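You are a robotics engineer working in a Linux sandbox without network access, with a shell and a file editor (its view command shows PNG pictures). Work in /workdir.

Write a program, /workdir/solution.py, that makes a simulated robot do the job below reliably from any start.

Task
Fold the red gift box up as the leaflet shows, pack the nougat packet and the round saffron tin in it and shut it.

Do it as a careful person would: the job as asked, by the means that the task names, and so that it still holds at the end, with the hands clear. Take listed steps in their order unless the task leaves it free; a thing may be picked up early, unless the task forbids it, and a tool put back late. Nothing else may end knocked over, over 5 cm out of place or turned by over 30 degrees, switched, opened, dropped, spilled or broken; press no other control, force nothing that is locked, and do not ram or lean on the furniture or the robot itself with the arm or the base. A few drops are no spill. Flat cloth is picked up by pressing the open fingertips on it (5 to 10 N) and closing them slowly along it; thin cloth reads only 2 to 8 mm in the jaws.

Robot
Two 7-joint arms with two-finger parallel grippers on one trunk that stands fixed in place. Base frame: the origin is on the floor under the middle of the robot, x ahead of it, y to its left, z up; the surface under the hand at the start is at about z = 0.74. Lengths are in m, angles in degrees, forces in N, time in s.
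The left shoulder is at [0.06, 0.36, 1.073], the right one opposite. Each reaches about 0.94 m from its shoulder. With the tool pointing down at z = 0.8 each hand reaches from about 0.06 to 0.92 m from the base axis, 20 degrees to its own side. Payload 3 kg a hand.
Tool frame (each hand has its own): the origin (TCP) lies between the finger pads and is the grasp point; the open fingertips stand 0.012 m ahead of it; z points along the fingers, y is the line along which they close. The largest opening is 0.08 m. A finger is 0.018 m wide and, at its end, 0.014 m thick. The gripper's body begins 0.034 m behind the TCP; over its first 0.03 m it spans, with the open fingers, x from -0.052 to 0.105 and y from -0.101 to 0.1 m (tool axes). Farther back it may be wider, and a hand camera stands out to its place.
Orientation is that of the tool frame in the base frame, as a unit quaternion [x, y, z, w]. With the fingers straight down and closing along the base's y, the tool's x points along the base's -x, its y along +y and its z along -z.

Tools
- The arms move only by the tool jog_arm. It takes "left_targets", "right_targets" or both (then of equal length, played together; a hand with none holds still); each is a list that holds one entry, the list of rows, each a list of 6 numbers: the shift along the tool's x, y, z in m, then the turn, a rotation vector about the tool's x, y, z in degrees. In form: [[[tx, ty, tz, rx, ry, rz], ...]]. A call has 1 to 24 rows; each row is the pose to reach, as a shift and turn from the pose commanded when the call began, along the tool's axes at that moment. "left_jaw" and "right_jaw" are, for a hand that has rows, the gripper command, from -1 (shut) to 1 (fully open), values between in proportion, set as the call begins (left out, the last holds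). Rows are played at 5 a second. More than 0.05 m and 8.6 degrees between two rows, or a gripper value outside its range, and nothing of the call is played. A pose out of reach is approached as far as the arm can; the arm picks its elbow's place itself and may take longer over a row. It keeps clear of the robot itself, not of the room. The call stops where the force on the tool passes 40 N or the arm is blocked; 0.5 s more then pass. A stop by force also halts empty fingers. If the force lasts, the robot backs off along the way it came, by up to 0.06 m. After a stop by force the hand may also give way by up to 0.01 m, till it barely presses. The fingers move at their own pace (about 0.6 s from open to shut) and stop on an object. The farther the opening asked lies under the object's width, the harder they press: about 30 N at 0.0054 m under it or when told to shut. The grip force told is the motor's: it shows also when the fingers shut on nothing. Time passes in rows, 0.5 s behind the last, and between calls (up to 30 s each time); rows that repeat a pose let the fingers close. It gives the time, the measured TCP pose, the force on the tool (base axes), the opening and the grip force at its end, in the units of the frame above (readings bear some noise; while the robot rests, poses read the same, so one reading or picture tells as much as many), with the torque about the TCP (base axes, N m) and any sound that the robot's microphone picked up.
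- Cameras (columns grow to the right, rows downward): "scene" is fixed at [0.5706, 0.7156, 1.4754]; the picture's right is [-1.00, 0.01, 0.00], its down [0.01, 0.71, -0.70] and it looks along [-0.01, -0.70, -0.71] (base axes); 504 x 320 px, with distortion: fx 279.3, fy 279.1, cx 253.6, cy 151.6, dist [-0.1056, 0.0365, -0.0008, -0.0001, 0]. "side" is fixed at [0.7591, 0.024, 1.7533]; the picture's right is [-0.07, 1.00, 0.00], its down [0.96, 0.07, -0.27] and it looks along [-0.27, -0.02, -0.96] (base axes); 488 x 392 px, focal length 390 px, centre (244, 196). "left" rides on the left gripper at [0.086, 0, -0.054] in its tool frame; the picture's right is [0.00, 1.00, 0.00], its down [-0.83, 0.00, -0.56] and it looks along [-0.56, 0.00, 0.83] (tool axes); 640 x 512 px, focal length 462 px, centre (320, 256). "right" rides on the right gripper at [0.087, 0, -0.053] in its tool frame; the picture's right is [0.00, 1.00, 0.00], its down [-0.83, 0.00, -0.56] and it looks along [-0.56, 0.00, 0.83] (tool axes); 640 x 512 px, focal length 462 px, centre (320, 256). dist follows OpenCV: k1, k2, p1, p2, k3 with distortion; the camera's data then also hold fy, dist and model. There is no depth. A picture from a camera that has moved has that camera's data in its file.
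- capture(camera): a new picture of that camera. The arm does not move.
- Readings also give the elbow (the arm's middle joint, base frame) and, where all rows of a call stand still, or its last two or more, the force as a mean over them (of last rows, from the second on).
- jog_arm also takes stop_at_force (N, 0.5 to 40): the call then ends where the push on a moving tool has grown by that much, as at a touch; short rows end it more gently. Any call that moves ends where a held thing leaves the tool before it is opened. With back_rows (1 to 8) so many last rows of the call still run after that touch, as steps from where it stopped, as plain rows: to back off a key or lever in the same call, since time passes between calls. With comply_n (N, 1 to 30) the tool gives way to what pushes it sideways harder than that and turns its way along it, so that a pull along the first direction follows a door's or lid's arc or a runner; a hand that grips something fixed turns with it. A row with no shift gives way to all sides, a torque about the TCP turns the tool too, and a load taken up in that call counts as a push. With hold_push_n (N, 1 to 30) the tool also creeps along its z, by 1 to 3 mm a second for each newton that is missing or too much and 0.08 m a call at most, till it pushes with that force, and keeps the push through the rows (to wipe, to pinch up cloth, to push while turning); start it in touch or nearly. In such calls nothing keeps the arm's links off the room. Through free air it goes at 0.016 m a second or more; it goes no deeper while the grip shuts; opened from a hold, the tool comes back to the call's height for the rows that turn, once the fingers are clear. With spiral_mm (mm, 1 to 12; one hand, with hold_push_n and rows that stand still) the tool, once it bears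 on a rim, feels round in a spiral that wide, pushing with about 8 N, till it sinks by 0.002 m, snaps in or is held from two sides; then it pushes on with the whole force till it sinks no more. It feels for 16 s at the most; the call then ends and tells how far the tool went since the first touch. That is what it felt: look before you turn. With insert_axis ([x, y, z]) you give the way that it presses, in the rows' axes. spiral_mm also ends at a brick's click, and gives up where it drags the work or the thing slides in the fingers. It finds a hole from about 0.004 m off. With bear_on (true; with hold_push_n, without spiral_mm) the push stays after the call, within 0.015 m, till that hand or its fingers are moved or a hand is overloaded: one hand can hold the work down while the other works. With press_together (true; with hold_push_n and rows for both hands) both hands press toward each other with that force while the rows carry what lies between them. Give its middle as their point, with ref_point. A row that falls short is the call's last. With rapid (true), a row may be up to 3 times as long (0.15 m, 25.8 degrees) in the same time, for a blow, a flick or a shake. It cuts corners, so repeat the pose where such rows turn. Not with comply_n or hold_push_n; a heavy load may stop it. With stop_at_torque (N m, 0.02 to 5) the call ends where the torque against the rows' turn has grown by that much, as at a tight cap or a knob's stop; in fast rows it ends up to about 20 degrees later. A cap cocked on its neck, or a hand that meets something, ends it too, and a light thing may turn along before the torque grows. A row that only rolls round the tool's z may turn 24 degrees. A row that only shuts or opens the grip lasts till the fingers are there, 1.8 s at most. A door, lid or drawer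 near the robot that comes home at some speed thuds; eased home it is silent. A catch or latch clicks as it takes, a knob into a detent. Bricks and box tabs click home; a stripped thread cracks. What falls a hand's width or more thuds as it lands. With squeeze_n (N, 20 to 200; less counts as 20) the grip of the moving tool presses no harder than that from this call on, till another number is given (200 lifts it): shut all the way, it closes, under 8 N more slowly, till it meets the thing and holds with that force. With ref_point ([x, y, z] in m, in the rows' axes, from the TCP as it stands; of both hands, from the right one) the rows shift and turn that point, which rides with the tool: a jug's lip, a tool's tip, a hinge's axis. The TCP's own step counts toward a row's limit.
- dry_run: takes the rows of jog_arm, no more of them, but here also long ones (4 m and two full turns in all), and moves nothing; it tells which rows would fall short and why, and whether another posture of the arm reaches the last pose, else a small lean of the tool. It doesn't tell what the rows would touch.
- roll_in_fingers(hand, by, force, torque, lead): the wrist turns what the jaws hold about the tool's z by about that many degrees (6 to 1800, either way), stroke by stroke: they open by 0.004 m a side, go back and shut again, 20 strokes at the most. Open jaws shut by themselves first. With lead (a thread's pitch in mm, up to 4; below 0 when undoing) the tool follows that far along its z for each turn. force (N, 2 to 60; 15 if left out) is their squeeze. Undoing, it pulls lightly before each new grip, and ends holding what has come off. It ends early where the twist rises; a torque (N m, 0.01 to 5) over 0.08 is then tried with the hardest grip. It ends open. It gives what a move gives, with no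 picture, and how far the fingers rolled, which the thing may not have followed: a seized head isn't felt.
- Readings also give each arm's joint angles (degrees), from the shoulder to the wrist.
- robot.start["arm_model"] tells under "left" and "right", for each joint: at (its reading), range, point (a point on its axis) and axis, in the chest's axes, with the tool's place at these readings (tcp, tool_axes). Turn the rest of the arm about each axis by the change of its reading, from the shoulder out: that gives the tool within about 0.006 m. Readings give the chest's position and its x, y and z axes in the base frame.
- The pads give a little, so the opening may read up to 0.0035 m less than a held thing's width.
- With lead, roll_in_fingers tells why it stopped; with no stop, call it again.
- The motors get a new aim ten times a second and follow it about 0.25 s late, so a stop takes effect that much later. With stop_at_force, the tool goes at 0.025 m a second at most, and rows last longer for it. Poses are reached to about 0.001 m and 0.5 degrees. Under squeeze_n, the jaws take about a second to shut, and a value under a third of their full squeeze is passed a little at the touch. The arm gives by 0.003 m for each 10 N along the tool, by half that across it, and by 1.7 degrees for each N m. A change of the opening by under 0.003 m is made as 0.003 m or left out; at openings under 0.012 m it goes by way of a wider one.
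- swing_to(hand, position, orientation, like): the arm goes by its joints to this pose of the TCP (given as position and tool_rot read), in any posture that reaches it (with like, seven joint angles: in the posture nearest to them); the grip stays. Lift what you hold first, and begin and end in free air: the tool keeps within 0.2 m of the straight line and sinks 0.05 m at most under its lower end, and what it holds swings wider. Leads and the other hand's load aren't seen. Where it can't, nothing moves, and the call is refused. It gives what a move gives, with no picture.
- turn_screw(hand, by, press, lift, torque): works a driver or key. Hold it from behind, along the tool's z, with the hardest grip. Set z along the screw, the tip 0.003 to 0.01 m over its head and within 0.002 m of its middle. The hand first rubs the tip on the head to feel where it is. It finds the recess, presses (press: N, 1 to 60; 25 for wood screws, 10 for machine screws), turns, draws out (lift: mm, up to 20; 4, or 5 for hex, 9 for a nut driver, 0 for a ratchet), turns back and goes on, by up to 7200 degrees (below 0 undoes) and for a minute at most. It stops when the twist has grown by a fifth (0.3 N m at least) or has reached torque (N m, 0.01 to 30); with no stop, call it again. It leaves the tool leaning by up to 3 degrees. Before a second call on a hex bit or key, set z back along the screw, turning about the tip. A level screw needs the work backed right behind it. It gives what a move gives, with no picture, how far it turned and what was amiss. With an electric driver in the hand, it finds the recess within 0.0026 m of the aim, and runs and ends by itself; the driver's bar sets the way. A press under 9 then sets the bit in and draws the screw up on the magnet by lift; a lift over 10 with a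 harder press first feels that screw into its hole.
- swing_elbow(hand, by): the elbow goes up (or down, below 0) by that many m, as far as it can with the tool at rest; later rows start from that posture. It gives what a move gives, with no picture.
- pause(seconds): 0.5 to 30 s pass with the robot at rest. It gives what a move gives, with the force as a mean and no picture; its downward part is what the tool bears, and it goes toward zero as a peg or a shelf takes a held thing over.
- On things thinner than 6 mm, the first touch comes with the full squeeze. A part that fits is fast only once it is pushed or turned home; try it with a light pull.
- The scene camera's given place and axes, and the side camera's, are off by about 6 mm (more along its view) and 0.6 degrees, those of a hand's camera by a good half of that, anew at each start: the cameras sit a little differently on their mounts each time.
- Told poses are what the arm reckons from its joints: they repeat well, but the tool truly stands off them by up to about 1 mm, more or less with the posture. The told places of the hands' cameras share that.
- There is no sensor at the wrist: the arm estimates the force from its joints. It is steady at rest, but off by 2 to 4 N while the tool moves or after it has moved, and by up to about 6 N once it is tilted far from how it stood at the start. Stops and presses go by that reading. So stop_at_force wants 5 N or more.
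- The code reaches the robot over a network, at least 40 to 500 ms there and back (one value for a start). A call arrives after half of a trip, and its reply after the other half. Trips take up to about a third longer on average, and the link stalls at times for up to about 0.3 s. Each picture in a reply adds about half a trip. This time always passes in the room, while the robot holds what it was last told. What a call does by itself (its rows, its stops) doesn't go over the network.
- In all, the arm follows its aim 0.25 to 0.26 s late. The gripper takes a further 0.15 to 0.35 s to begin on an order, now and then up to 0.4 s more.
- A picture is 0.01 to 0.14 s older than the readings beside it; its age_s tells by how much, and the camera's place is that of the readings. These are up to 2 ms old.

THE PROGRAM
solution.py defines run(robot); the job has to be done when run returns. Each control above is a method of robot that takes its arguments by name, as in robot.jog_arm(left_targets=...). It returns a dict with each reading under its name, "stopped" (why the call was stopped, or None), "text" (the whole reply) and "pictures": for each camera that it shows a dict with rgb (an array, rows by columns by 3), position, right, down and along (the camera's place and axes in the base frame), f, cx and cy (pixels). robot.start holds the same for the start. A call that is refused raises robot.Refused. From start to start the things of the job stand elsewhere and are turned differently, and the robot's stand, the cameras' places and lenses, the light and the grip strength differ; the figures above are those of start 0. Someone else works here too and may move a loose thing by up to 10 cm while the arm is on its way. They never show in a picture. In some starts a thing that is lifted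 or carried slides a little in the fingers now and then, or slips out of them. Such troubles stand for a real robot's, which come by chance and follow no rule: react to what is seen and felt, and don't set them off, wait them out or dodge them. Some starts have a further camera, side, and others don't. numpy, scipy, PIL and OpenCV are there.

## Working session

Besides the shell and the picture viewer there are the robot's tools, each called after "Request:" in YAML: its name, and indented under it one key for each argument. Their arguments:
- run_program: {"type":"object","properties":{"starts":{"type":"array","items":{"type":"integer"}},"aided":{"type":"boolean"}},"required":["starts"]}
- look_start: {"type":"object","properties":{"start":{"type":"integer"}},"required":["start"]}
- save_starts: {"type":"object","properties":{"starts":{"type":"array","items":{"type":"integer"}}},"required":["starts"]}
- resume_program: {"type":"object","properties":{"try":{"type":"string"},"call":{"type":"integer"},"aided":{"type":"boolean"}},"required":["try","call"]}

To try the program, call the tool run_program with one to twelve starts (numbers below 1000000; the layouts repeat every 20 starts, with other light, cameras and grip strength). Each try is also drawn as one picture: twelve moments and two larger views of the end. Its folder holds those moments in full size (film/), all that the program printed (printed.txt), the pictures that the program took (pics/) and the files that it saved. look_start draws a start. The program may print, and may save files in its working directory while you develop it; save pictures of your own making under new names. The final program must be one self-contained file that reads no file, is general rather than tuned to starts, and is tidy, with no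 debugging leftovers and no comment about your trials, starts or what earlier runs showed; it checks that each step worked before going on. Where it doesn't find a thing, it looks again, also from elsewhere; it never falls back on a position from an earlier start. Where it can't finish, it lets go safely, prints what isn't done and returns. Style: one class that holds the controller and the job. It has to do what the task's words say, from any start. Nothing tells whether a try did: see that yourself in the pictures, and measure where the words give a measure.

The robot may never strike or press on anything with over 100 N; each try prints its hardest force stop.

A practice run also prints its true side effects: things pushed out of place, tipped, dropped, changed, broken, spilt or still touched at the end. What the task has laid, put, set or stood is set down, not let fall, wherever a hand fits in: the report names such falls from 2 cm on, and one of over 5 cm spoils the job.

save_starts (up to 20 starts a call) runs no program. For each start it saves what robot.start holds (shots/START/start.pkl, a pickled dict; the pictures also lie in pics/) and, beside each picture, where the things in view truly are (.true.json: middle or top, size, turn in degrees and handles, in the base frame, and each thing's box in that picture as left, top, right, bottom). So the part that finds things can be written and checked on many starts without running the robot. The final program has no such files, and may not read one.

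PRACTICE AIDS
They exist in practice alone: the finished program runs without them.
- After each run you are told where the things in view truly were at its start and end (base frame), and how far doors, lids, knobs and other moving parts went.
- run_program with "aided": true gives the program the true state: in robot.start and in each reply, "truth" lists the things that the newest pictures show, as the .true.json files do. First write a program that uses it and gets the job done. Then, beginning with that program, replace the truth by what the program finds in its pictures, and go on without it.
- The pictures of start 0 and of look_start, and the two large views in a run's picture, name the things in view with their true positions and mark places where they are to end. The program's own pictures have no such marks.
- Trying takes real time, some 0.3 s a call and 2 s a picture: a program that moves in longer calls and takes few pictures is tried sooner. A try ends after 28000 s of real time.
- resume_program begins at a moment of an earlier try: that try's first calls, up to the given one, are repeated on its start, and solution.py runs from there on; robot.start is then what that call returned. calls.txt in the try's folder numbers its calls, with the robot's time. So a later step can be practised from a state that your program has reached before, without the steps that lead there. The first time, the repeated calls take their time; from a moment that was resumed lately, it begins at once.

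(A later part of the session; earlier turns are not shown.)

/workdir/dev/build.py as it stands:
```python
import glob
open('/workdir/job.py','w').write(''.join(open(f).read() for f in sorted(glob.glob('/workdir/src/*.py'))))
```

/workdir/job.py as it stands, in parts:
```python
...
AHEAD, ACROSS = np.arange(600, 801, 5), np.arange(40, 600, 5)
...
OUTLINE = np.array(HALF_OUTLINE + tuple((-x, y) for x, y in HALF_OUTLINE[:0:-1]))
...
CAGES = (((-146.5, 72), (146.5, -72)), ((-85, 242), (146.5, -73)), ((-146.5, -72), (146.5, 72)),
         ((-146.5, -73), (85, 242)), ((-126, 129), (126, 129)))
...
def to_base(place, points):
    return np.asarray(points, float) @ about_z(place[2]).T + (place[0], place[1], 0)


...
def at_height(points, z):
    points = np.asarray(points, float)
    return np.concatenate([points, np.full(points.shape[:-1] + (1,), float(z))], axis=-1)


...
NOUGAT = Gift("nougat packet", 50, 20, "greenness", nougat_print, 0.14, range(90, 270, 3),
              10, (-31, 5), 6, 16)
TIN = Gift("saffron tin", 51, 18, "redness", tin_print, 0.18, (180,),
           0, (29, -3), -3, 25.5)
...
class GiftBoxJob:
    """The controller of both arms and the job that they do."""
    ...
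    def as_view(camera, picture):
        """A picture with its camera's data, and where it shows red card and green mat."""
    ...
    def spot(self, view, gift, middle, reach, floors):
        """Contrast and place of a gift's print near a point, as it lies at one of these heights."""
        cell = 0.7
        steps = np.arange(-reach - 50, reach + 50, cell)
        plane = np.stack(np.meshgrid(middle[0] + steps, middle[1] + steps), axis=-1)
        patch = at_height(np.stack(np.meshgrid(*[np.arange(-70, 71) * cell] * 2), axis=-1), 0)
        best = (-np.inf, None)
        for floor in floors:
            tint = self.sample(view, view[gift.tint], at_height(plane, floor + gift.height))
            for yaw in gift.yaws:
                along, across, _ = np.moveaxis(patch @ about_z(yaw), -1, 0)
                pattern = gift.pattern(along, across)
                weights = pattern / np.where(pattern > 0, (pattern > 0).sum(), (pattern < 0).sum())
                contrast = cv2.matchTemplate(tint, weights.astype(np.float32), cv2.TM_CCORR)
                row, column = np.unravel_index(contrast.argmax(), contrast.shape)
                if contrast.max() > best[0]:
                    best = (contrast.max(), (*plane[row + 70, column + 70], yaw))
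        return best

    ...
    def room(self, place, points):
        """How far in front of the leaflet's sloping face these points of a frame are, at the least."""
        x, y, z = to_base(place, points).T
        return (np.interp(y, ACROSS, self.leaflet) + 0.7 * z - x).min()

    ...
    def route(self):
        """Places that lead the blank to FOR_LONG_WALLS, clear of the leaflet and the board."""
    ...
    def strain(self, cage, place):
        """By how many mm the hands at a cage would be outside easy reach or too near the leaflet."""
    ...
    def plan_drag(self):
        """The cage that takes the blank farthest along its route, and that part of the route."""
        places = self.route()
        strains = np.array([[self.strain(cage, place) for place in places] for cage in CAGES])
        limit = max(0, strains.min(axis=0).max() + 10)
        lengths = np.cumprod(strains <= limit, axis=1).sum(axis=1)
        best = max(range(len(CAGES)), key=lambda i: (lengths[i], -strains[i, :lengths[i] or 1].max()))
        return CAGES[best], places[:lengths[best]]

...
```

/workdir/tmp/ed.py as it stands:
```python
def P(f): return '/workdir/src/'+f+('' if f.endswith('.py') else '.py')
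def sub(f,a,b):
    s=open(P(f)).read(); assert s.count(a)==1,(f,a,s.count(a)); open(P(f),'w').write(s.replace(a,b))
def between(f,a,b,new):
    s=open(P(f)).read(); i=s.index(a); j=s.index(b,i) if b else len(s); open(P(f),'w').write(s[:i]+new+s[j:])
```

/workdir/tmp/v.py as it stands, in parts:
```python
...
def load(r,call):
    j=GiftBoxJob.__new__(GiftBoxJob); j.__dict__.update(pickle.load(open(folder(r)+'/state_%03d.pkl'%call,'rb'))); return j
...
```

```bash
cd /workdir; cat dev/fake.py | head -70; python - <<'E'
import json,glob,numpy as np
for s in range(20):
    t=json.load(open(glob.glob(f'shots/{s}/**/*scene*.true.json',recursive=True)[0]))
    t=t if isinstance(t,list) else t.get('things',t)
    o=''
    for k in t:
        if k['name'] in('red gift box','nougat packet','round saffron tin') or 'board' in k['name']:
            o+=' %s %s %d'%(k['name'][:6],(np.array(k['centre'][:2])*1000).round().astype(int),k.get('yaw',0))
    print(s,o)
E
```

```text
import numpy as np
from dev.kin import *
def capsules(h,q):
    p,T,J,P,A=fk(h,q); z=T[:,2]; w=P[4]; f=A[4]*np.sign(A[4]@(w-P[3])); b=A[5]*(-1 if h=='left' else 1)
    C=[(P[0],P[2],.07),(P[3]-.05*A[3],P[3]+.05*A[3],.065),(w-.38*f,w-.24*f,.06),(w-.24*f+.03*b,w-.1*f+.08*b,.04),(w-.1*f+.08*b,w+.08*b,.052),(w,p-.207*z,.058),(p-.245*z,p-.12*z,.05),
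       (p-.07*z-.07*T[:,1],p-.07*z+.07*T[:,1],.04),(p-.07*z,p-.06*z+.09*T[:,0],.028)]
    return np.array([np.r_[a+(b-a)*t,r] for a,b,r in C for t in np.linspace(0,1,5)])
def gap(ql,qr):
    a,b=capsules('left',ql),capsules('right',qr)
    return (np.linalg.norm(a[:,None,:3]-b[None,:,:3],axis=2)-a[:,None,3]-b[None,:,3]).min()
class Fake:
    """Kinematics only: tells the worst conditioning, joint margin and arm gap of each call."""
    def __init__(s,box=(.47,.28,-65)):
        s.q={h:np.array(M[h]['at']) for h in M}; s.c={h:fk(h,s.q[h])[:2] for h in M}; s.w={h:.08 for h in M}; s.t=0; s.box=box; s.start=s.reply(); s.worst=[]
    def reply(s):
        r=dict(stopped=None,text='',t=s.t,truth=[dict(name='red gift box',centre=np.array([*s.box[:2],.741]),yaw=s.box[2],tilt=0)])
        for h in M: r.update({h+'_moment':np.zeros(3),h+'_position':s.c[h][0]+(0,0,s.pen(h)),h+'_tool_rot':Rot.from_matrix(s.c[h][1]).as_quat(),h+'_force':np.array([0,0,2000*s.pen(h)]),h+'_grip_width':s.w[h],h+'_elbow':fk(h,s.q[h])[3][3],h+'_joint angles':s.q[h].round(1).tolist()})
        return r
    def pen(s,h):
        p,R=s.c[h]; w=s.w[h]; return max(0,.74-min((p+R@(x,y,.012))[2] for x in(-.0105,.0105) for y in(-w/2-.014,w/2+.014)))
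    def jog_arm(s,**k):
        hs=[h for h in M if h+'_targets' in k]; c0=dict(s.c); sg=1;mg=999;gp=9;zl=9;q6=999;q4=0;q4m=999
        for i in range(len(k[hs[0]+'_targets'][0])):
            for h in hs:
                r=np.array(k[h+'_targets'][0][i]); s.c[h]=(c0[h][0]+c0[h][1]@r[:3],c0[h][1]@Rot.from_rotvec(r[3:],degrees=True).as_matrix())
                q=follow(h,s.q[h],[s.c[h]])[-1]
                if np.isnan(q[0]): print('!!! unreachable',h,s.c[h][0],file=__import__('sys').stderr); raise SystemExit
                s.q[h]=q; sg=min(sg,sigma(h,q)); mg=min(mg,margin(h,q)); q6=min(q6,q[5]); q4=max(q4,q[3]); q4m=min(q4m,q[3]); c=capsules(h,q)[:30]; zl=min(zl,(c[:,2]-c[:,3]).min())
            gp=min(gp,gap(s.q['left'],s.q['right'])); s.t+=.2
        for h in hs:
            if h+'_jaw' in k: s.w[h]=(k[h+'_jaw']+1)*.04
        s.t+=.7; s.worst.append((sg,mg,gp,zl,q6,-q4,q4m)); return s.reply()
    def swing_to(s,hand,position,orientation,like):
        s.c[hand]=(np.array(position),Rot.from_quat(orientation).as_matrix()); s.q[hand]=follow(hand,np.array(like,float),[s.c[hand]])[-1]; s.t+=4; return s.reply()
    def swing_elbow(s,hand,by):
        z=lambda q: fk(hand,q)[3][3][2]; q=s.q[hand]; z1=z(q)+by; sg=1 if (z(swivel(hand,q,3))-z(q))*by>0 else -1
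        for _ in range(60):
            q2=swivel(hand,q,3*sg)
            if abs(z(q2)-z1)>=abs(z(q)-z1) or margin(hand,q2)<2: break
            q=q2
        s.q[hand]=q; s.t+=2; return s.reply()
    def capture(s,camera): return {}
    def pause(s,seconds): return s.reply()
    def tell(s,tag):
        w=np.array(s.worst).min(0); s.worst=[]
        print('%-14s t%.0f sigma %.3f margin %.0f gap %.0f low %.0f q6 %.0f q4 %.0f..%.0f'%(tag,s.t,w[0],w[1],w[2]*1000,(w[3]-.74)*1000,w[4],w[6],-w[5]),*[np.round(s.q[h]).astype(int) for h in M],*[fk(h,s.q[h])[3][3].round(2).tolist() for h in M],file=__import__('sys').stderr)
0  red gi [552 146] -9 nougat [ 446 -228] 36 round  [ 508 -302] 48 gift b [ 475 -262] 40
1  red gi [554 267] -104 nougat [620 -28] 31 round  [ 676 -107] 43 gift b [646 -65] 35
2  red gi [480 201] 26 nougat [524 -49] -94 round  [427 -49] -82 gift b [479 -49] -90
3  red gi [462 219] -78 nougat [469 -75] -51 round  [ 398 -141] -39 gift b [ 436 -106] -47
4  red gi [469 129] -33 nougat [ 623 -387] -169 round  [ 598 -293] -157 gift b [ 611 -343] -165
5  red gi [458 129] -120 nougat [ 509 -336] 123 round  [ 586 -277] 135 gift b [ 544 -309] 127
6  red gi [495 100] -81 nougat [ 489 -337] -150 round  [ 435 -257] -138 gift b [ 464 -300] -146
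7  red gi [511 160] -30 nougat [ 658 -121] -120 round  [571 -79] -108 gift b [ 618 -102] -116
8  red gi [465 233] -112 nougat [464 -85] 62 round  [ 552 -125] 74 gift b [ 505 -103] 66
9  red gi [414 266] -109 nougat [ 478 -160] -114 round  [ 386 -127] -102 gift b [ 435 -145] -110
10  red gi [566 224] -49 nougat [ 608 -235] -154 round  [ 558 -151] -142 gift b [ 585 -196] -150
11  red gi [454  89] -99 nougat [ 375 -197] 15 round  [ 407 -289] 27 gift b [ 390 -240] 19
12  red gi [533 158] -37 nougat [ 480 -157] 64 round  [ 570 -194] 76 gift b [ 522 -174] 68
13  red gi [472 203] -7 nougat [ 494 -176] 118 round  [ 576 -125] 130 gift b [ 532 -152] 122
14  red gi [456 185] -59 nougat [ 544 -185] -59 round  [ 464 -241] -47 gift b [ 507 -211] -55
15  red gi [440 193] -81 nougat [ 409 -100] -32 round  [ 364 -186] -20 gift b [ 388 -140] -28
16  red gi [565 160] -143 nougat [ 543 -199] 14 round  [ 572 -292] 26 gift b [ 557 -242] 18
17  red gi [436 295] -136 nougat [452 -44] 30 round  [ 506 -124] 42
18  red gi [486 177] -86 nougat [ 519 -282] -155 round  [ 471 -197] -143 gift b [ 497 -242] -151
19  red gi [524 275] 10 nougat [438 -84] 52 round  [ 518 -139] 64 gift b [ 475 -109] 56
```

```bash
cd /workdir; cp -r src src_115; cat > tmp/e1.py <<'E'
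from ed import *
sub('d_fetch','''        limit = max(0, strains.min(axis=0).max() + 10)
''','''        limit = max(0, strains.min(axis=0).max() + 10, strains[:, :6].max(axis=1).min())
''')
sub('d_fetch','''        """The cage that takes the blank farthest along its route, and that part of the route."""''',
'''        """The cage that takes the blank farthest along its route, and that part of the route.

        The part is long enough to take up the play of the blank between the fingertips.
        """''')
E
cd tmp; python e1.py; cd ..; python dev/build.py; cat > tmp/plan2.py <<'E'
import sys; sys.path.insert(0,'/workdir')
from job import *
from dev.dry import FEET
np.set_printoptions(precision=0,suppress=True,linewidth=200)
ST=[(552,146,-9),(554,267,-104),(480,201,26),(462,219,-78),(469,129,-33),(458,129,-120),(495,100,-81),(511,160,-30),(465,233,-112),(414,266,-109),(566,224,-49),(454,89,-99),(533,158,-37),(472,203,-7),(456,185,-59),(440,193,-81),(565,160,-143),(436,295,-136),(486,177,-86),(524,275,10)]
def leaf(f):
    a,b=np.array(f,float); x=np.interp(ACROSS,[b[1],a[1]],[b[0],a[0]],left=900,right=900); foot=np.where(x<=785,np.ceil(x/5)*5-12,800)
    return (foot+np.abs(ACROSS-ACROSS[:,None])).min(axis=1)
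class J(GiftBoxJob):
    def __init__(s): pass
    def plan(s,n):
        places=s.route(); strains=np.array([[s.strain(c,p) for p in places] for c in CAGES])
        limit=max(0,strains.min(axis=0).max()+10,strains[:,:n].max(axis=1).min())
        L=np.cumprod(strains<=limit,axis=1).sum(axis=1)
        b=max(range(len(CAGES)),key=lambda i:(L[i],-strains[i,:L[i] or 1].max()))
        return CAGES[b],places[:L[b]],strains[b,:L[b]].max()
n=int(sys.argv[1]); rng=np.random.default_rng(1); j=J()
for s in range(20):
    j.leaflet=leaf(FEET[s]); res=[]
    for t in range(6):
        j.box=np.array(ST[s],float)
        if t>1:
            while True:
                d=rng.uniform(-80,80,3)*(1,1,.2); j.box=np.array(ST[s])+d
                if j.room(j.box,at_height(OUTLINE,0))>-10 and to_base(j.box,at_height(OUTLINE,0))[:,0].min()>200: break
        worst=-99
        for a in range(10):
            off=j.box-j.route()[-1]
            if np.hypot(*off[:2])<15+2*a and abs(off[2])<5+a/2: break
            c,P,st=j.plan(n); worst=max(worst,st); w=P[-1]-j.box; lag=rng.uniform(2,4)
            sh=np.hypot(*w[:2]); j.box=j.box+np.r_[w[:2]*max(0,1-lag/max(sh,1e-6)),np.sign(w[2])*max(0,abs(w[2])-lag)]
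        else: a=99
        res.append('%d/%.0f'%(a,worst))
    print(s,*res,flush=True)
E
(python tmp/plan2.py 1 > tmp/p1.txt &  python tmp/plan2.py 6 > tmp/p6.txt; wait); paste tmp/p1.txt tmp/p6.txt | column -t
```

```text
bash: column: command not found
```

```bash
cd /workdir; paste tmp/p1.txt tmp/p6.txt | expand -t 50
```

```text
0 1/-22 1/-22 1/-41 1/-13 1/-70 1/-64             0 1/-22 1/-22 1/-41 1/-13 1/-70 1/-64
1 2/-13 2/-13 2/-9 2/-4 2/-9 2/-7                 1 2/-13 2/-13 2/-9 2/-4 2/-9 2/-7
2 2/30 3/32 2/24 2/45 2/12 2/6                    2 2/30 2/38 2/8 2/9 2/49 2/59
3 1/-25 1/-25 1/-26 1/-5 1/-58 1/-12              3 1/-25 1/-25 1/-38 2/-1 1/-2 1/-21
4 1/-99 1/-99 1/-69 1/-81 1/-95 1/-99             4 1/-99 1/-99 1/-99 1/-88 1/-86 1/-86
5 2/-8 2/-8 2/-2 2/-4 2/-9 2/-2                   5 2/-8 2/-8 2/-6 2/-4 2/-3 2/-10
6 2/-7 2/-7 2/-5 1/-26 2/-7 2/-1                  6 2/-7 2/-7 2/-7 1/-52 2/-10 2/-1
7 1/-99 1/-99 1/-37 1/-99 1/-17 1/-99             7 1/-99 1/-99 1/-37 1/-99 1/-17 1/-99
8 2/-1 2/-1 2/-8 2/-3 2/-9 2/-13                  8 2/-1 2/-1 2/-8 2/-3 2/-9 2/-13
9 2/-1 2/-1 2/-3 2/-4 2/-4 2/-5                   9 2/-1 2/-1 2/-3 2/-4 2/-4 2/-5
10 1/-77 1/-77 1/-70 1/-95 1/-38 1/-30            10 1/-77 1/-77 1/-70 1/-95 1/-38 1/-30
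11 2/-6 2/-6 2/-8 2/-0 2/-8 2/-18                 11 2/-6 2/-6 2/-8 2/-0 2/-8 2/-18
12 1/-99 1/-99 1/-99 1/-70 1/-99 1/-99            12 1/-99 1/-99 1/-99 1/-70 1/-99 1/-99
13 1/-9 1/-9 1/31 1/22 1/38 1/-14                 13 1/-9 1/-9 1/31 1/22 1/38 1/-14
14 1/-82 1/-82 1/-99 1/-77 1/-50 1/-19            14 1/-82 1/-82 1/-99 1/-77 1/-50 1/-19
15 2/-3 2/-3 2/-6 1/-5 1/-3 2/-2                  15 2/-3 2/-3 2/-6 1/-5 1/-3 2/-2
16 3/-5 3/-5 3/-0 3/-4 3/-3 3/-2                  16 3/-5 3/-5 3/-0 3/-4 3/-3 3/-2
17 3/-1 3/-4 2/-5 3/-3 3/-3 3/-2                  17 3/-1 3/-4 2/-5 3/-3 3/-3 3/-2
18 2/-3 2/-3 1/-38 2/-9 2/-8 1/-33                18 2/-3 2/-3 1/-38 2/-9 2/-8 1/-33
19 2/13 2/13 2/28 2/22 3/17 2/21                  19 2/13 2/13 2/28 2/22 2/26 2/0
```

```bash
cd /workdir; python tmp/plan2.py 4 | sed -n '3p;14p;17,20p'; cat > tmp/e1.py <<'E'
from ed import *
sub('d_fetch','strains[:, :6]','strains[:, :4]')
sub('c_see','''        """Contrast and place of a gift's print near a point, as it lies at one of these heights."""
''','''        """Contrast and place of a gift's print near a point, as it lies at one of these heights.

        Each half of the print is matched by itself, and the weaker one counts.
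        """
        def match(tint, pattern):
            weights = pattern / np.where(pattern > 0, (pattern > 0).sum(), (pattern < 0).sum())
            return cv2.matchTemplate(tint, weights.astype(np.float32), cv2.TM_CCORR)

''')
between('c_see','''                weights = pattern / np.where(pattern > 0, (pattern > 0).sum(), (pattern < 0).sum())
                contrast''','''                row, column = np.unravel_index(contrast''','''                contrast = np.minimum(match(tint, pattern * (across > 0)), match(tint, pattern * (across < 0)))
''')
E
cd tmp; python e1.py; cd ..; python dev/build.py; sed -n '/def spot/,/return best/p' job.py; cat runs/115_start216/pics/606_right.json | head -c 600; grep -n "capture" runs/115_start216/calls.txt | tail -3; grep -c captu runs/115_start216/log.txt; ls runs/115_start216/pics/*.png | wc -l
```

```text
2 2/30 3/37 2/24 2/45 2/12 2/6
13 1/-9 1/-9 1/31 1/22 1/38 1/-14
16 3/-5 3/-5 3/-0 3/-4 3/-3 3/-2
17 3/-1 3/-4 2/-5 3/-3 3/-3 3/-2
18 2/-3 2/-3 1/-38 2/-9 2/-8 1/-33
19 2/13 2/13 2/28 2/22 2/21 2/0
    def spot(self, view, gift, middle, reach, floors):
        """Contrast and place of a gift's print near a point, as it lies at one of these heights.

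        Each half of the print is matched by itself, and the weaker one counts.
        """
        def match(tint, pattern):
            weights = pattern / np.where(pattern > 0, (pattern > 0).sum(), (pattern < 0).sum())
            return cv2.matchTemplate(tint, weights.astype(np.float32), cv2.TM_CCORR)

        cell = 0.7
        steps = np.arange(-reach - 50, reach + 50, cell)
        plane = np.stack(np.meshgrid(middle[0] + steps, middle[1] + steps), axis=-1)
        patch = at_height(np.stack(np.meshgrid(*[np.arange(-70, 71) * cell] * 2), axis=-1), 0)
        best = (-np.inf, None)
        for floor in floors:
            tint = self.sample(view, view[gift.tint], at_height(plane, floor + gift.height))
            for yaw in gift.yaws:
                along, across, _ = np.moveaxis(patch @ about_z(yaw), -1, 0)
                pattern = gift.pattern(along, across)
                contrast = np.minimum(match(tint, pattern * (across > 0)), match(tint, pattern * (across < 0)))
                row, column = np.unravel_index(contrast.argmax(), contrast.shape)
                if contrast.max() > best[0]:
                    best = (contrast.max(), (*plane[row + 70, column + 70], yaw))
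        return best
        def spots(*stations):
            ways = {hand: [] for hand in NAME}
            for hand, spot, other in zip(NAME, np.array(cage), np.array(cage[::-1])):
                for gap, z, frame in stations:
                    point = at_height(spot + gap * np.sign(spot - other), z + low[hand])
                    ways[hand].append(self.pose(point, turns[hand], frame=frame))
            return ways

        self.hover({hand: way[0] for hand, way in spots((8, 140, None)).items()})
        with suppress(Trouble):
            for height in (40, 6):
                self.confirm_blank()
                self.move(spots((8, height, None)), step=20, jolts=0)
            for first in range(0, len(places), 9):
                for hand, (pose,) in spots((1 if first else 8, 0, None)).items():
                    low[hand] += self.feel_mat(hand, pose)
                self.move(spots((1 if first else 8, 0, None)))
                stretch = places[first:first + 9]
                self.move(spots(*[(1, 0, place) for place in stretch]), step=4.5, turn=5, jolts=2)
                self.box = tuple(stretch[-1])
        self.move({hand: [self.shifted(hand, (0, 0, z)) for z in (5, 160)] for hand in NAME}, jaw=0)

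    def survey_blank(self):
        """Looks at the blank from three sides with each hand, for its place and the cameras'."""
        x, y = np.clip(self.box[:2], (420, 0), (570, 300))
        views = []
        for swivel in (-60, 0, 60):
            self.hover({LEFT: (np.array([x + 10, y + 135, 180]), fingers_down(160 + swivel)),
                        RIGHT: (np.array([x + 10, y - 135, 180]), fingers_down(260 - swivel))})
            views += self.look(LEFT, RIGHT)
        return self.fit_box(views, BLANK_EDGES, reaches=(14, 10, 7, 4), calibrate=True) > 300

    def fetch_blank(self):
        for attempt in range(10):
            self.mount_error = {}
            self.locate_blank()
            self.locate_leaflet()
            if self.survey_blank():
                off = self.box - self.route()[-1]
                if np.hypot(*off[:2]) < 15 + 2 * attempt and abs(off[2]) < 5 + attempt / 2:
                    return
                self.drag_blank()
        raise Trouble("the flat box does not come to where both hands reach it")

    def pin_blank(self):
        """Takes up the posture for folding, with the left hand holding the base down."""
        self.swing(LEFT, self.pose((0, 60, 200), fingers_down(90, 20)), POSTURE[LEFT])
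        self.swing(RIGHT, self.pose((27, -140, 200), fingers_down(0)), POSTURE[RIGHT])
        self.hold_base()
        self.go(RIGHT, self.pose((27, -138, 150), fingers_down(0)), jaw=0)
        self.confirm_blank()

    # ---- Holding and sliding the box ----

    def hold_base(self):
        """The left hand presses on the base, out of the front wall's way."""
        rotation = fingers_down(90, 24)

        def over(z):
            return self.touching((0, 46, z), rotation, DOWN)

        self.go(LEFT, self.pose((0, 45, 110), rotation), over(8), jaw=60)
        self.press(LEFT, over, 21)

    def hold_panel(self, hand):
        """A hand presses on the flat side panel of its side."""
        rotation = mirrored(hand, 0, 22)

        def over(z):
            return self.touching((hand * 178, 0, z), rotation, DOWN)

        self.go(hand, self.pose((hand * 190, -10, 110), rotation), over(8), jaw=76)
        self.press(hand, over, 22)

    def hold_rim(self, hand):
        """A hand presses on the top of its side wall, leaning out of the wing's way."""
        rotation = mirrored(hand, 0, 55)

        def over(z):
            return self.touching((hand * x, -30, 63.5 + z), rotation, DOWN)

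        self.go(hand, self.pose((hand * 140, -30, 130), rotation), jaw=30)
        for x in (83, 86, 80):
            self.go(hand, over(10))
            self.press(hand, over, 18)
            if self.measured(hand)[0][2] > over(-3.5)[0][2]:
                return
        raise Trouble("the hand finds no hold on a side wall")

    def stop_pressing(self, hand):
        self.go(hand, *[self.shifted(hand, (hand * x, 0, z))
                        for x, z in ((0, 11), (0, 11), (25, 18), (30, 115))])

    def at_front_wall(self, hand, y=-57, z=50, x=45, frame=None):
        return self.pose((hand * x, y, z), mirrored(hand, 0, 22), (0, 0, 0), frame)

    def holds_card(self, hand):
        return 0.9 < self.opening(hand) < 4.5

    def pinch_front(self, hand):
        """A hand takes the front wall between its fingers, which also sets that wall upright."""
        self.go(hand, self.at_front_wall(hand, -70, 130, 170), self.at_front_wall(hand, -66, 100),
                self.at_front_wall(hand, -64, 50), jaw=40)
        self.go(hand, *[self.at_front_wall(hand)] * 2, jaw=16, step=3)
        self.set_jaw(hand, 8, rows=2)
        self.set_jaw(hand, 0, squeeze_n=30)
        self.go(hand, self.at_front_wall(hand, z=48), step=1)
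        if not self.holds_card(hand):
            raise Trouble("the front wall is not between the fingers")

    def release_front(self, hand):
        self.go(hand, *[self.at_front_wall(hand)] * 4, self.at_front_wall(hand, -60, 100),
                self.at_front_wall(hand, -70, 130, 170), jaw=28)

    def slide(self, goal, grip):
        """The left hand, posed by grip in each frame, slides the box; the right keeps beside it."""
        start = np.array(self.box)
        places = [start + share * (goal - start) for share in np.linspace(0, 1, 9)[1:]]
        beside, rotation = to_frame(start, self.aim[RIGHT][0]), about_z(-start[2]) @ self.aim[RIGHT][1]
        self.move({LEFT: [grip(place) for place in places],
                   RIGHT: [self.pose(beside, rotation, (0, 0, 0), place) for place in places]},
                  step=10, turn=4)
        self.box = goal

    def slide_by_front(self, goal):
        self.slide(goal, lambda place: self.at_front_wall(LEFT, frame=place))
        self.go(LEFT, self.at_front_wall(LEFT, z=48))

    # ---- Front and back wall, ears ----

    def feel_edge(self, hand, finger, outward, expected):
        """Slides a fingertip over the mat to a flap's edge; returns its distance and the mat's z."""
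        self.go(hand, finger(expected + 12, 5))
        low = self.feel_mat(hand, finger(expected + 12, 0))
        self.go(hand, finger(expected + 12, low), finger(expected + 7, low), step=2)
        free = self.force(hand) @ outward
        for distance in np.arange(expected + 6, expected - 8, -1):
            self.go(hand, finger(distance, low))
            push = self.force(hand) @ outward - free
            if push > 4.5:
                return distance + push / 3, low
        return expected, low

    def lift_edge(self, hand, rotation, hinge, outward, length, top=90, lean=0):
        """Raises a flat flap by its free edge, with the back of a finger.

        A first push on the edge bends the crease a little; the second gets well under the edge.
        """
        hinge, outward = at_height(hinge, 0), at_height(outward, 0)
        axis = np.cross((0, 0, 1), outward)
        back = -np.sign(rotation[:, 1] @ outward)

        def finger(distance, z, up=0, tilt=0):
            return self.pose(hinge + distance * outward + (0, 0, z), turned(axis, tilt - 1.5) @ rotation,
                             (0, back * (THICK + 0.26 * up), TIP - up))

        def bitten(angle):
            c, s = cos_sin(angle)
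            return finger((radius + np.interp(angle, (25, 50), (0, 1.5))) * c, 1.5 + radius * s, 6,
                          np.interp(angle, (25, 65), (0, lean)))

        for overlap in (3.5, 5, 2.5, 6.5, 4):
            felt, low = self.feel_edge(hand, finger, outward, length)
            hinge += (felt - length) * outward
            radius = length - overlap
            arc = [cos_sin(angle) for angle in (0, 2, 5, 9, 14, 20, 26, 32) + (38,) * 13]
            with suppress(Stopped):
                self.go(hand, finger(radius + 0.5, low),
                        *[finger(radius * c, low + radius * s) for c, s in arc], jolts=0)
                self.go(hand, finger(length + 6, low + radius * 0.55), finger(length + 8, low + 4),
                        finger(length + 7, low + 0.5), step=8)
                radius = length - 2.5
                self.go(hand, finger(length + 2, low + 0.5),
                        bitten(np.degrees(np.arcsin((low + 5) / radius))), step=2)
                self.go(hand, *[bitten(a) for a in (9, 13, 19, 26, 33, *range(40, top + 1, 10))], step=12)
                beneath = grid(range(30, 49, 6), range(-36, 37, 12), 0) @ np.array([outward, axis, DOWN])
                if self.bare(hand, hinge * np.abs(outward) + beneath):
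                    return
            self.go(hand, finger(length + 12, 65))
        raise Trouble("a flap does not come up from the table")

    def fold_front_wall(self):
        """Raises the front wall and creases it far over, so that it springs back to upright."""
        def pushing(angle, radius=44, swivel=1, rise=0):
            c, s = cos_sin(angle)
            rotation = about_x(15) @ fingers_down(-90 * swivel)
            return self.touching((27, -57 - radius * c, 1 + radius * s + rise), rotation, (0, 1, 0))

        self.lift_edge(RIGHT, fingers_down(0), (27, -56), (0, -1), 60, top=70, lean=12)
        self.go(RIGHT, *[pushing(68, 49, share) for share in np.linspace(0, 1, 10)],
                *[pushing(angle) for angle in range(80, 151, 10)])
        self.wait(9)
        self.go(RIGHT, *[pushing(angle) for angle in (130, 110, 90)], pushing(70, 50),
                pushing(60, 70), pushing(60, 70, rise=50))

    def raise_back_wall(self):
        """Takes the tuck flap and leads the lid over the box, which draws the back wall up."""
        rotation = fingers_down(180)

        def tips(y, z):
            return self.pose((-15, y, z), rotation)

        def leading(wall, lid):
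            (c1, s1), (c2, s2) = cos_sin(wall), cos_sin(wall + lid)
            taut = np.interp(wall, (0, 40), (110, 112.5))
            return self.pose((-15, 56 + 62 * c1 + taut * c2, 1 + 62 * s1 + taut * s2),
                             about_x(np.clip(wall - 120, 0, 20)) @ rotation, (0, 0, TIP + 26))

        def sight(limit):
            self.go(LEFT, tips(303, 100), jaw=0)
            self.refit(BLANK_EDGES[(BLANK_EDGES[:, 1] > -55) & (BLANK_EDGES[:, 1] < limit)])

        def take_tuck():
            sight(290)
            self.lift_edge(LEFT, rotation, (-15, 228), (0, 1), 53)
            self.go(LEFT, tips(275, 40), tips(298, 30), tips(298, 62), step=12)
            sight(224)
            self.go(LEFT, tips(262, 62), tips(262, 28), tips(250, 28), tips(238, 30), tips(226, 30),
                    jaw=34, step=10)
            self.set_jaw(LEFT, 0, rows=4, squeeze_n=20)

        self.go(LEFT, self.pose((0, 50, 60), fingers_down(90, 20)), tips(303, 100), jaw=0)
        self.set_elbow(LEFT)
        self.hold_panel(RIGHT)
        self.insist(LEFT, take_tuck, partial(self.holds_card, LEFT),
                    "the tuck flap is not between the fingers")
        self.go(LEFT, *[leading(0, lid) for lid in (5, 15, 25)],
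                *[leading(wall, 20) for wall in (*range(10, 131, 10), *[135] * 8, *range(130, 69, -10))],
                step=25)
        self.go(LEFT, *[self.aim[LEFT]] * 3, self.shifted(LEFT, (0, 0, 65)), jaw=40)

    def crease_back_wall(self):
        """Pushes the back wall far over from behind, so that it springs back to upright."""
        def pushing(angle, gap=0, rise=0):
            c, s = cos_sin(angle)
            rotation = fingers_down(90, np.interp(angle, (80, 125), (38, 15)))
            return self.touching((10, 57 + 54 * c + gap, 1 + 54 * s + rise), rotation, (0, -1, 0))

        self.go(LEFT, self.pose((0, 190, 260), fingers_down(135, 10)), pushing(75, 100, 120),
                pushing(75, 60), pushing(75, 15), jaw=30)
        self.go(LEFT, *[pushing(angle) for angle in (*range(80, 141, 10), 151)], step=10)
        self.wait(9)
        self.go(LEFT, *[pushing(angle) for angle in range(140, 79, -10)], pushing(75, 60),
                pushing(75, 100, 120), self.pose((0, 190, 270), fingers_down(135, 10)))
        if not self.bare(LEFT, grid(range(-40, 41, 10), range(110, 171, 10), 0)):
            raise Trouble("the back wall does not stay up")
        self.go(LEFT, self.pose((-30, -100, 270), fingers_down(180)))

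    def turn_for_ears(self):
        """The left hand slides the box by its front wall to where the ears are within reach."""
        def tips(y, z, frame=None):
            return self.pose((-30, y, z), fingers_down(180), frame=frame)

        self.set_elbow(LEFT)
        self.go(LEFT, tips(-100, 90), tips(-64, 90), tips(-62, 40), jaw=40)
        self.go(LEFT, tips(-57, 40), step=3)
        self.set_jaw(LEFT, 0, rows=4, squeeze_n=20)
        if not self.holds_card(LEFT):
            raise Trouble("the front wall is not between the fingers")
        self.stop_pressing(RIGHT)
        self.slide(self.clear_of_leaflet(FOR_EARS, AROUND_EARS), lambda place: tips(-57, 40.5, place))
        self.hold_panel(RIGHT)
        self.go(LEFT, *[tips(-57, 40)] * 3, tips(-77, 42), tips(-95, 42), tips(-85, 50),
                tips(-80, 100), jaw=40)

    def fold_front_ear(self, hand):
        def pushing(angle, gap=0, rise=0):
            slant = np.interp(angle, (55, 105), (1, 0))
            z = np.interp(angle, (0, 30, 60), (17, 18, 22)) + rise
            radius, off = np.interp(angle, (90, 135), (39, 41)), 1 + gap
< truncated lines 301-456 >
...w, gift, near, 40, floors)
        if contrast < gift.contrast:
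            raise Trouble(f"the {gift.name} is no longer where it was")
        return place, view

    def take_gift(self, gift):
        def over(z):
            return self.pose((gift.off_middle, 0, floor + 9 + z), fingers_down(0, 5), frame=place)

        place, floor = self.find_gift(gift), BOARD
        self.go(RIGHT, over(150), over(90))
        place, view = self.sight_gift(gift, place, np.arange(0, 13, 1.5))
        beside = to_base(place, grid(range(-20, 21, 5), (-36, 36), BOARD / 2))
        floor = BOARD * (1 - self.sample(view, view["mat"], beside).mean())
        self.go(RIGHT, over(60), over(32))
        place, _ = self.sight_gift(gift, place, floor + np.arange(-3, 4, 1.5))
        self.go(RIGHT, over(28))
        self.go(RIGHT, over(0), stop_at_force=8)
        self.set_jaw(RIGHT, 0, rows=6, squeeze_n=20)
        self.go(RIGHT, over(35), step=20, carrying=True)
        if not self.holds(gift):
            raise Slipped(f"the {gift.name} is not between the fingers")

    def holds(self, gift):
        return abs(self.opening(RIGHT) - gift.width) < 5

    def put_gift(self, gift):
        x, y = np.subtract(gift.slot, (0, gift.off_middle))

        def tips(x, y, z):
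            return self.pose((x, y, z), about_y(gift.roll) @ fingers_down(-90, 5))

        self.go(RIGHT, tips(245, -25, 65), tips(170, -25, 95), tips(x, y - 10, 95), tips(x, y, 80),
                tips(x, y, gift.tips_z + 22), step=25, carrying=True)
        with suppress(Stopped):
            self.go(RIGHT, tips(x, y, gift.tips_z), stop_at_force=8, carrying=True)
        self.set_jaw(RIGHT, self.opening(RIGHT) + 4.5, rows=4)
        self.go(RIGHT, tips(x, y, 75), step=20)

    def locate_box(self):
        """Finds the folded box by its foot, looking again from higher up where that is needed."""
        known = self.box
        for corner in ((105, -85, 135), (140, -100, 260)):
            self.go(RIGHT, self.pose(corner, fingers_down(-45), frame=known))
            views = self.look(RIGHT)
            match, self.box = self.search(views, FOOT, FOOT[:3], known[2] + np.arange(-45, 46, 3))
            if match > 0.5 and self.fit_box(views, FOOT_EDGES, 0.5) > 25:
                return
        raise Trouble("the box is not to be seen")

    def check_box(self):
        """Finds the box and slides it back to its place for packing if it has been pushed away."""
        self.locate_box()
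        off = np.subtract(self.box, FOR_PACKING)
        if np.hypot(*off[:2]) > 20 or abs(off[2]) > 8:
            self.go(RIGHT, self.pose((200, -60, 200), fingers_down(-90)))
            self.rise(LEFT, 270)
            self.go(LEFT, self.at_front_wall(LEFT, -70, 270, 170))
            self.pinch_front(LEFT)
            self.slide_by_front(FOR_PACKING)
            self.release_front(LEFT)
            self.locate_box()

    def packed(self, gift):
        """Whether the right hand, looking in over the front wall, sees a gift on the box's floor."""
        self.go(RIGHT, self.pose((0, -25, 130), fingers_down(-90, -5)))
        contrast, place = self.spot(*self.look(RIGHT), gift, self.box, 80, np.arange(CARD, 25, 2))
        x, y, _ = to_frame(self.box, at_height(place[:2], 0))
        return contrast > gift.contrast and abs(x) < 62 and abs(y) < 36

    def set_down(self, gift):
        """Lowers a gift that the right hand holds onto whatever is under it, and leaves it there."""
        if self.holds(gift):
            with suppress(Stopped):
                self.go(RIGHT, self.shifted(RIGHT, (0, 0, 18 - self.aim[RIGHT][0][2])), stop_at_force=8)
            self.set_jaw(RIGHT, gift.width + 5, rows=4)
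        self.rise(RIGHT, 190)

    def make_room(self):
        """Sets the tin aside if it lies where a finger has to go down beside the packet."""
        nougat, tin = self.find_gift(NOUGAT), self.find_gift(TIN)
        along, across, _ = to_frame(nougat, at_height(tin[:2], 0))
        if abs(along - NOUGAT.off_middle) < 42 and abs(across) < 82:
            self.take_gift(TIN._replace(yaws=(nougat[2] % 180 + 90,)))
            position, rotation = self.aim[RIGHT]
            aside = to_base(nougat, (along, np.copysign(92, across), position[2]))
            self.go(RIGHT, (aside, rotation), step=20, carrying=True)
            self.set_down(TIN)

    def pack(self, gift):
        for _ in range(6):
            self.check_box()
            try:
                if gift is NOUGAT:
                    self.make_room()
                self.take_gift(gift)
                self.put_gift(gift)
            except Trouble as trouble:
                print(f"Looking again: {trouble}")
                self.set_down(gift)
            self.check_box()
            if self.packed(gift):
                return
        raise Trouble(f"the {gift.name} does not get into the box")

    # ---- The lid ----

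    def fold_wing(self, hand):
        """The rear finger sweeps a wing forward, then both fingers crease it against the lid."""
        rotation = mirrored(hand, 0, 55)

        def sweeping(angle, radius, gap=0):
            c, s = cos_sin(angle)
            off = 1 + gap
            return self.pose((hand * (78 + radius * c + off * s), 55 - radius * s + off * c, 121), rotation,
                             (-9, hand * (24 + np.interp(angle, (70, 110), (THICK, 0))), TIP))

        def tips(x, y, z=121):
            return self.pose((hand * x, y, z), rotation, (-9, 0, TIP))

        self.go(hand, self.pose((hand * 230, -20, 150), rotation), jaw=48)
        self.set_elbow(hand)
        self.go(hand, self.pose((hand * 220, 105, 130), rotation), sweeping(0, 75, 14), sweeping(0, 36, 14))
        self.go(hand, *[sweeping(angle, np.interp(angle, (0, 65, 135), (36, 42, 34)))
                        for angle in range(0, 136, 15)], step=10)
        for jaw in (32, 22, 10):
            self.go(hand, *[tips(54, 56.5 - jaw / 2)] * 2, jaw=jaw, squeeze_n=20)
        self.wait(3)
        self.go(hand, tips(54, 51.5), tips(54, 50), tips(60, 46), tips(100, 46, 131), jaw=40, step=8)
        self.go(hand, self.pose((hand * 170, 20, 170), rotation))

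    def wing_folded(self, hand):
        self.go(hand, self.pose((hand * 150, -40, 240), mirrored(hand, 0, 10)))
        return self.bare(hand, grid(hand * np.arange(102, 123, 4), 54, range(115, 141, 5)))

    def fold_wings(self):
        def fold(hand):
            self.insist(hand, partial(self.fold_wing, hand), partial(self.wing_folded, hand),
                        "a wing of the lid does not stay folded")

        self.check_box()
        try:
            self.pinch_front(RIGHT)
        except Trouble as trouble:
            print(f"Looking again: {trouble}")
            self.rise(RIGHT, 190)
            self.check_box()
            self.pinch_front(RIGHT)
        fold(LEFT)
        self.hold_rim(LEFT)
        self.release_front(RIGHT)
        fold(RIGHT)

    @staticmethod
    def on_tuck(lid, tuck, distance):
        """Point of the tuck flap, for the lid's angle from upright and the flap's angle to the lid."""
        (c1, s1), (c2, s2) = cos_sin(lid), cos_sin(lid + tuck)
        return np.array([10, 56.5 - 110 * s1 - distance * s2, 63 + 110 * c1 + distance * c2])

    def fold_tuck(self):
        """Bends the tuck flap forward between the fingers, then creases it with the palm."""
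        def gripping(lid, tuck, distance=35):
            return self.pose(self.on_tuck(lid, tuck, distance), about_x(lid + tuck) @ fingers_down(0),
                             (0, 0, 0))

        def palming(lid, tuck, shift=(0, 0, 0)):
            return self.pose(self.on_tuck(lid, tuck, 54) + shift,
                             about_x(max(0, lid + tuck - 90)) @ fingers_down(0), (0, 40, -34))

        self.go(RIGHT, self.pose((170, 20, 270), fingers_down(0, 25)), gripping(0, 0, 85), gripping(0, 0),
                jaw=60)
        self.set_jaw(RIGHT, 20, rows=2)
        self.set_jaw(RIGHT, 0, rows=4, squeeze_n=20)
        if not self.holds_card(RIGHT):
            raise Trouble("the tuck flap is not between the fingers")
        self.go(RIGHT, *[gripping(-tuck / 4, tuck) for tuck in (10, 20, 30, 40, *[50] * 10)])
        self.go(RIGHT, *[gripping(-12.5, 50)] * 3, palming(-3, 25, (0, -22, 15)), jaw=80)
        self.go(RIGHT, palming(-5, 35), palming(-8, 50), palming(-14, 70), palming(-18, 90),
                palming(-20, 108), palming(-20, 125), step=10)
        self.wait(5)
        self.go(RIGHT, palming(-15, 105), palming(-8, 80), palming(-8, 80, (0, 0, 65)), step=15)

    def tuck_folded(self):
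        """Whether the right hand sees the tuck flap reach forward from the top of the lid."""
        self.go(RIGHT, self.pose((10, 70, 235), fingers_down(0)), jaw=58)
        flap = np.array([self.on_tuck(-10, 71, distance) for distance in range(22, 41, 3)])
        card, _ = self.shows(*self.look(RIGHT), flap + grid(range(-72, -63, 2), 0, 0))
        return card.mean() > 0.5

    def close_lid(self):
        """Wedges lid and tuck flap between the fingers and leads the flap in behind the front wall."""
        def rear_tip(point, jaw, roll=0, lean=0):
            return self.pose(point, about_x(roll) @ fingers_down(0, lean), (0, -jaw / 2, TIP))

        def astride(lid):
            roll = max(lid - 31, 0)
            behind, before = np.tan(np.radians([lid - roll, 60 - lid + roll]))
            depth = 28 / (behind + before)
            off = about_x(roll) @ (0, 1 + depth * behind, -depth)
            return rear_tip(self.on_tuck(lid, 0, 0) + off, 30, roll)

        def on_lid(lid, jaw, roll=0):
            return rear_tip(self.on_tuck(lid, 0, -27) + (0, 0, 1), jaw, roll)

        self.go(RIGHT, rear_tip((10, 105, 222), 58, -12, 14), jaw=58)
        self.go(RIGHT, rear_tip((10, 105, 160), 58, -12, 10), step=8)
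        self.go(RIGHT, *[rear_tip((10, 77, 162), 30, -12, 5)] * 3, jaw=30, step=8, squeeze_n=200)
        self.go(RIGHT, *[astride(lid) for lid in (0, 7)], step=6)
        self.stop_pressing(LEFT)
        self.go(RIGHT, *[astride(lid) for lid in (15, 23, 31, 40, 49, 58, 66)], step=8)
        self.go(RIGHT, on_lid(68, 30, 24), on_lid(71, 30, 14), step=4, turn=5)
        self.go(RIGHT, *[on_lid(73, 46, 6)] * 2, on_lid(76, 46), jaw=46)
        self.go(RIGHT, *[on_lid(lid, 46) for lid in (80, 84, 87, 89)], step=2)
        self.go(RIGHT, self.shifted(RIGHT, (0, 0, 60)), step=8)

    def reopen_lid(self):
        """Lifts the lid by the edge of a tuck flap that has stayed outside, and holds the box again."""
        def lifting(lid, shift=(0, 0, 0)):
            rotation = about_x(np.clip(lid + 20, 0, 35)) @ fingers_down(0)
            return self.pose(self.on_tuck(lid, 62, 55) + shift, rotation, (0, -THICK, TIP - 22))

        self.go(RIGHT, lifting(66, (0, -40, 110)), lifting(66, (0, -30, 0)), jaw=0)
        self.go(RIGHT, *[lifting(lid) for lid in range(66, -35, -10)], step=12)
        self.wait(5)
        self.go(RIGHT, lifting(0), lifting(0, (0, 0, 65)), step=20)
        self.hold_rim(LEFT)

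    def press_lid_home(self):
        def over(z):
            return self.pose((10, -36, 64 + z), fingers_down(0))

        self.go(RIGHT, over(70), over(10), jaw=0, step=15)
        self.press(RIGHT, over, 13)
        self.wait(4)
        self.go(RIGHT, over(10), over(65), step=20)

    def is_shut(self):
        """Whether no card stands up over the box's top or out before its front wall."""
        self.rise(RIGHT, 240, jaw=0)
        self.locate_box()
        self.go(RIGHT, self.pose((120, -75, 180), fingers_down(0, 15)), jaw=80)
        view, = self.look(RIGHT)
        above = grid(-78, range(-50, -9, 5), range(74, 85, 5))
        before = grid(range(-50, 51, 10), range(-71, -64, 3), (15, 25))
        return all(self.shows(view, points)[0].mean() < 0.15 for points in (above, before))

    def shut_box(self):
        self.insist(RIGHT, self.fold_tuck, self.tuck_folded, "the tuck flap does not stay folded")
        for _ in range(3):
            with suppress(Stopped):
                self.close_lid()
            if self.is_shut():
                self.insist(RIGHT, self.press_lid_home, self.is_shut, "the lid does not stay shut")
                return
            self.reopen_lid()
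        raise Trouble("the tuck flap does not go in behind the front wall")

    # ---- The job ----

    def begin_box(self):
        """Fetches the blank and folds its front wall, starting anew if the blank has shifted."""
        for _ in range(3):
            self.fetch_blank()
            upright = {hand: (self.aim[hand], self.reading[NAME[hand] + "_joint angles"]) for hand in NAME}
            try:
                self.pin_blank()
                self.fold_front_wall()
                return
            except Trouble as trouble:
                print(f"Looking again: {trouble}")
            self.go(RIGHT, self.shifted(RIGHT, (0, -40, 20)), self.shifted(RIGHT, (0, -50, 120)))
            self.rise(LEFT, 200)
            for hand in (RIGHT, LEFT):
                self.swing(hand, *upright[hand])
        raise Trouble("the front wall does not come up")

    def fold_back_wall(self):
        self.raise_back_wall()
        self.crease_back_wall()

    def fold_all_ears(self):
        self.turn_for_ears()
        self.fold_ears(LEFT)
        self.fold_ears(RIGHT)
        self.straighten_walls()

    def clear_hands(self):
        """Lets go of whatever card the hands hold and lifts them off the box."""
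        for hand in NAME:
            with suppress(Trouble, self.robot.Refused):
                self.set_jaw(hand, self.opening(hand) + 30, rows=4)
                self.rise(hand, 250)

    def work(self):
        steps = (("fold up the front wall", self.begin_box),
                 ("fold up the back wall", self.fold_back_wall),
                 ("fold in the ears", self.fold_all_ears),
                 ("fold and lock the left wall", self.fold_left_wall),
                 ("fold and lock the right wall", self.fold_right_wall),
                 ("pack the nougat packet", partial(self.pack, NOUGAT)),
                 ("pack the saffron tin", partial(self.pack, TIN)),
                 ("fold the wings of the lid", self.fold_wings),
                 ("shut the lid", self.shut_box))
        for number, (_, step) in enumerate(steps):
            try:
                step()
            except (Trouble, self.robot.Refused) as trouble:
                print(f"Stopped: {trouble}. Not done: {'; '.join(what for what, _ in steps[number:])}.")
                break
        else:
            print("The box is folded, packed and shut.")
        self.clear_hands()


def run(robot):
    GiftBoxJob(robot).work()
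{"position": [0.4061, -0.1892, 1.1491], "right": [-0.0015, 1.0, 0.0012], "down": [0.9694, 0.0012, 0.2455], "along": [0.2455, 0.0016, -0.9694], "f": 461.9, "cx": 320.0, "cy": 256.0, "age_s": 0.097}563:563 879.7 s capture
567:567 886.3 s capture
570:570 889.6 s capture
136
140
```

```bash
cd /workdir; cat > tmp/spot2.py <<'E'
import sys,glob,json,pickle,re; sys.path.insert(0,'/workdir')
import cv2; cv2.setNumThreads(1)
from job import *
from PIL import Image
j=GiftBoxJob.__new__(GiftBoxJob)
for d in sys.argv[1:]:
    st=sorted(glob.glob(d+'/state_*.pkl'))
    if not st: continue
    S=pickle.load(open(st[-1],'rb')); j.mount_error=S['mount_error']
    pics=sorted([p for p in glob.glob(d+'/pics/*.png') if '/000_' not in p],key=lambda p:int(p.split('/')[-1].split('_')[0]))
    L=open(d+'/log.txt').read().split('\n'); k=-1; seen=set()
    caps=[i for i,l in enumerate(L) if ' captu ' in l]
    if len(caps)!=len(pics): print(d,'mismatch'); continue
    for i,p in zip(caps,pics):
        m=[l for l in L[i+1:i+3] if l.startswith('   spot')]
        if not m: continue
        what=L[i].split()[2].split(':')[0]; n=[float(x) for x in re.findall(r'-?\d+\.?\d*',m[0])]
        c,x,y,yaw=n[:4]; err=np.hypot(*n[4:6]) if len(n)>5 else -1
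        if (what,round(x/4),round(y/4),round(c,1)) in seen: continue
        seen.add((what,round(x/4),round(y/4),round(c,1)))
        pic=json.load(open(p[:-4]+'.json')); pic['rgb']=np.array(Image.open(p).convert('RGB')); v=j.as_view('right',pic)
        fl={'find_gift':(4.5,),'sight_gift':np.arange(0,13,1.5),'packed':np.arange(2,25,2)}[what]
        r={g.name[0]:j.spot(v,g._replace(yaws=(yaw-3,yaw,yaw+3) if g is NOUGAT else (180,)),(x,y),8,fl) for g in(NOUGAT,TIN)}
        g=max(r,key=lambda g:r[g][0])
        print(d[5:],what,g,'old %.2f new %.2f err %.0f shift %.1f'%(c,r[g][0],err,np.hypot(r[g][1][0]-x,r[g][1][1]-y)),flush=True)
E
(python tmp/spot2.py runs/115_start* > tmp/s1.txt & python tmp/spot2.py runs/108_start* runs/098_start* > tmp/s2.txt; wait); cat tmp/s1.txt tmp/s2.txt | python -c "
import sys,collections,numpy as np
D=collections.defaultdict(list)
for l in sys.stdin:
    w=l.split()
    if len(w)<5: print(l,end=''); continue
    D[(w[1],w[2],'true' if float(w[8])<8 else 'false')].append((float(w[4]),float(w[6]),float(w[10])))
for k,v in sorted(D.items()):
    v=np.array(v); print(k,len(v),'old',v[:,0].min(),v[:,0].max(),'new',v[:,1].min(),v[:,1].max(),'shift',v[:,2].mean().round(2),v[:,2].max())
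"
```

```text
('find_gift', 'n', 'true') 32 old 0.17 0.31 new 0.16 0.29 shift 0.68 3.5
('find_gift', 's', 'false') 3 old 0.03 0.16 new 0.0 0.01 shift 6.7 10.0
('find_gift', 's', 'true') 36 old 0.08 0.28 new 0.08 0.27 shift 0.31 0.8
('packed', 'n', 'false') 3 old 0.12 0.13 new 0.2 0.28 shift 6.73 8.6
('packed', 'n', 'true') 26 old 0.21 0.33 new 0.17 0.31 shift 0.6 1.3
('packed', 's', 'false') 6 old 0.05 0.09 new 0.02 0.07 shift 5.92 7.9
('packed', 's', 'true') 26 old 0.51 0.72 new 0.44 0.65 shift 0.43 1.5
('sight_gift', 'n', 'false') 1 old 0.11 0.11 new 0.01 0.01 shift 7.1 7.1
('sight_gift', 'n', 'true') 41 old 0.24 0.37 new 0.22 0.37 shift 1.43 5.5
('sight_gift', 's', 'false') 1 old 0.04 0.04 new 0.01 0.01 shift 8.8 8.8
('sight_gift', 's', 'true') 52 old 0.33 0.62 new 0.34 0.6 shift 0.45 2.0
```

```bash
cd /workdir; sed -e "s/if not m: continue/if not m or 'sight' not in L[i]: continue/" -e "s/^        print(d\[5:\].*/        if g=='n' and err<8: T=np.array([x,y])+n[4:6]; low=v['position'][2]<130; print(int(low),*to_frame((0,0,yaw),(*n[4:6],0))[:2].round(1),*to_frame((0,0,yaw),(*(T-r[g][1][:2]),0))[:2].round(1),flush=True)/" -e "s/'sight_gift':np.arange(0,13,1.5)/'sight_gift':np.arange(6,13,1.5)/" tmp/spot2.py > tmp/spot3.py; (python tmp/spot3.py runs/115_start* > tmp/s1.txt & python tmp/spot3.py runs/108_start* runs/098_start* > tmp/s2.txt; wait); sort tmp/s1.txt tmp/s2.txt | tr '\n' '|'
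```

```text
0 -0.0 -0.7 1.1 -0.5|0 -0.7 0.1 1.6 0.3|0 0.0 -0.6 0.6 -0.9|0 0.3 0.4 2.0 0.4|0 0.3 1.0 -0.5 1.3|0 0.5 0.1 -1.6 -0.1|0 0.6 0.6 0.7 0.5|0 0.8 -0.4 0.9 -0.4|0 1.0 0.0 0.2 0.2|0 1.1 -0.3 1.7 -0.5|0 1.1 0.7 1.2 0.7|0 1.2 -0.1 0.6 0.2|0 1.3 -0.5 2.4 -0.2|0 1.3 1.1 2.1 1.0|0 1.4 0.0 -0.0 0.3|0 1.4 0.1 1.6 0.0|0 1.5 0.1 1.6 0.2|0 1.5 1.2 -3.4 0.9|0 1.6 -0.5 0.6 -0.6|0 1.8 0.3 2.6 0.2|0 1.9 0.4 1.1 0.2|0 1.9 0.4 2.1 0.4|0 1.9 0.9 0.4 1.0|0 2.0 0.7 2.2 0.7|0 2.1 -0.1 2.1 0.1|0 2.2 -0.6 2.3 -0.5|0 2.2 0.0 0.1 -0.0|0 2.2 0.3 0.7 0.3|0 2.2 1.6 -2.7 1.0|0 2.6 -0.7 0.6 -0.9|0 3.1 0.9 0.5 0.9|1 -0.7 0.5 -0.6 0.6|1 -1.3 0.1 0.2 -0.1|1 0.5 -0.6 3.6 -1.0|1 0.7 1.1 -3.3 0.9|1 1.5 -0.5 4.6 -0.9|1 2.5 1.0 -3.3 0.4|1 2.7 -0.2 2.8 -0.1|1 3.6 1.4 0.8 0.8|1 3.7 -0.8 6.6 -0.2|1 4.0 0.5 7.3 0.6|
```

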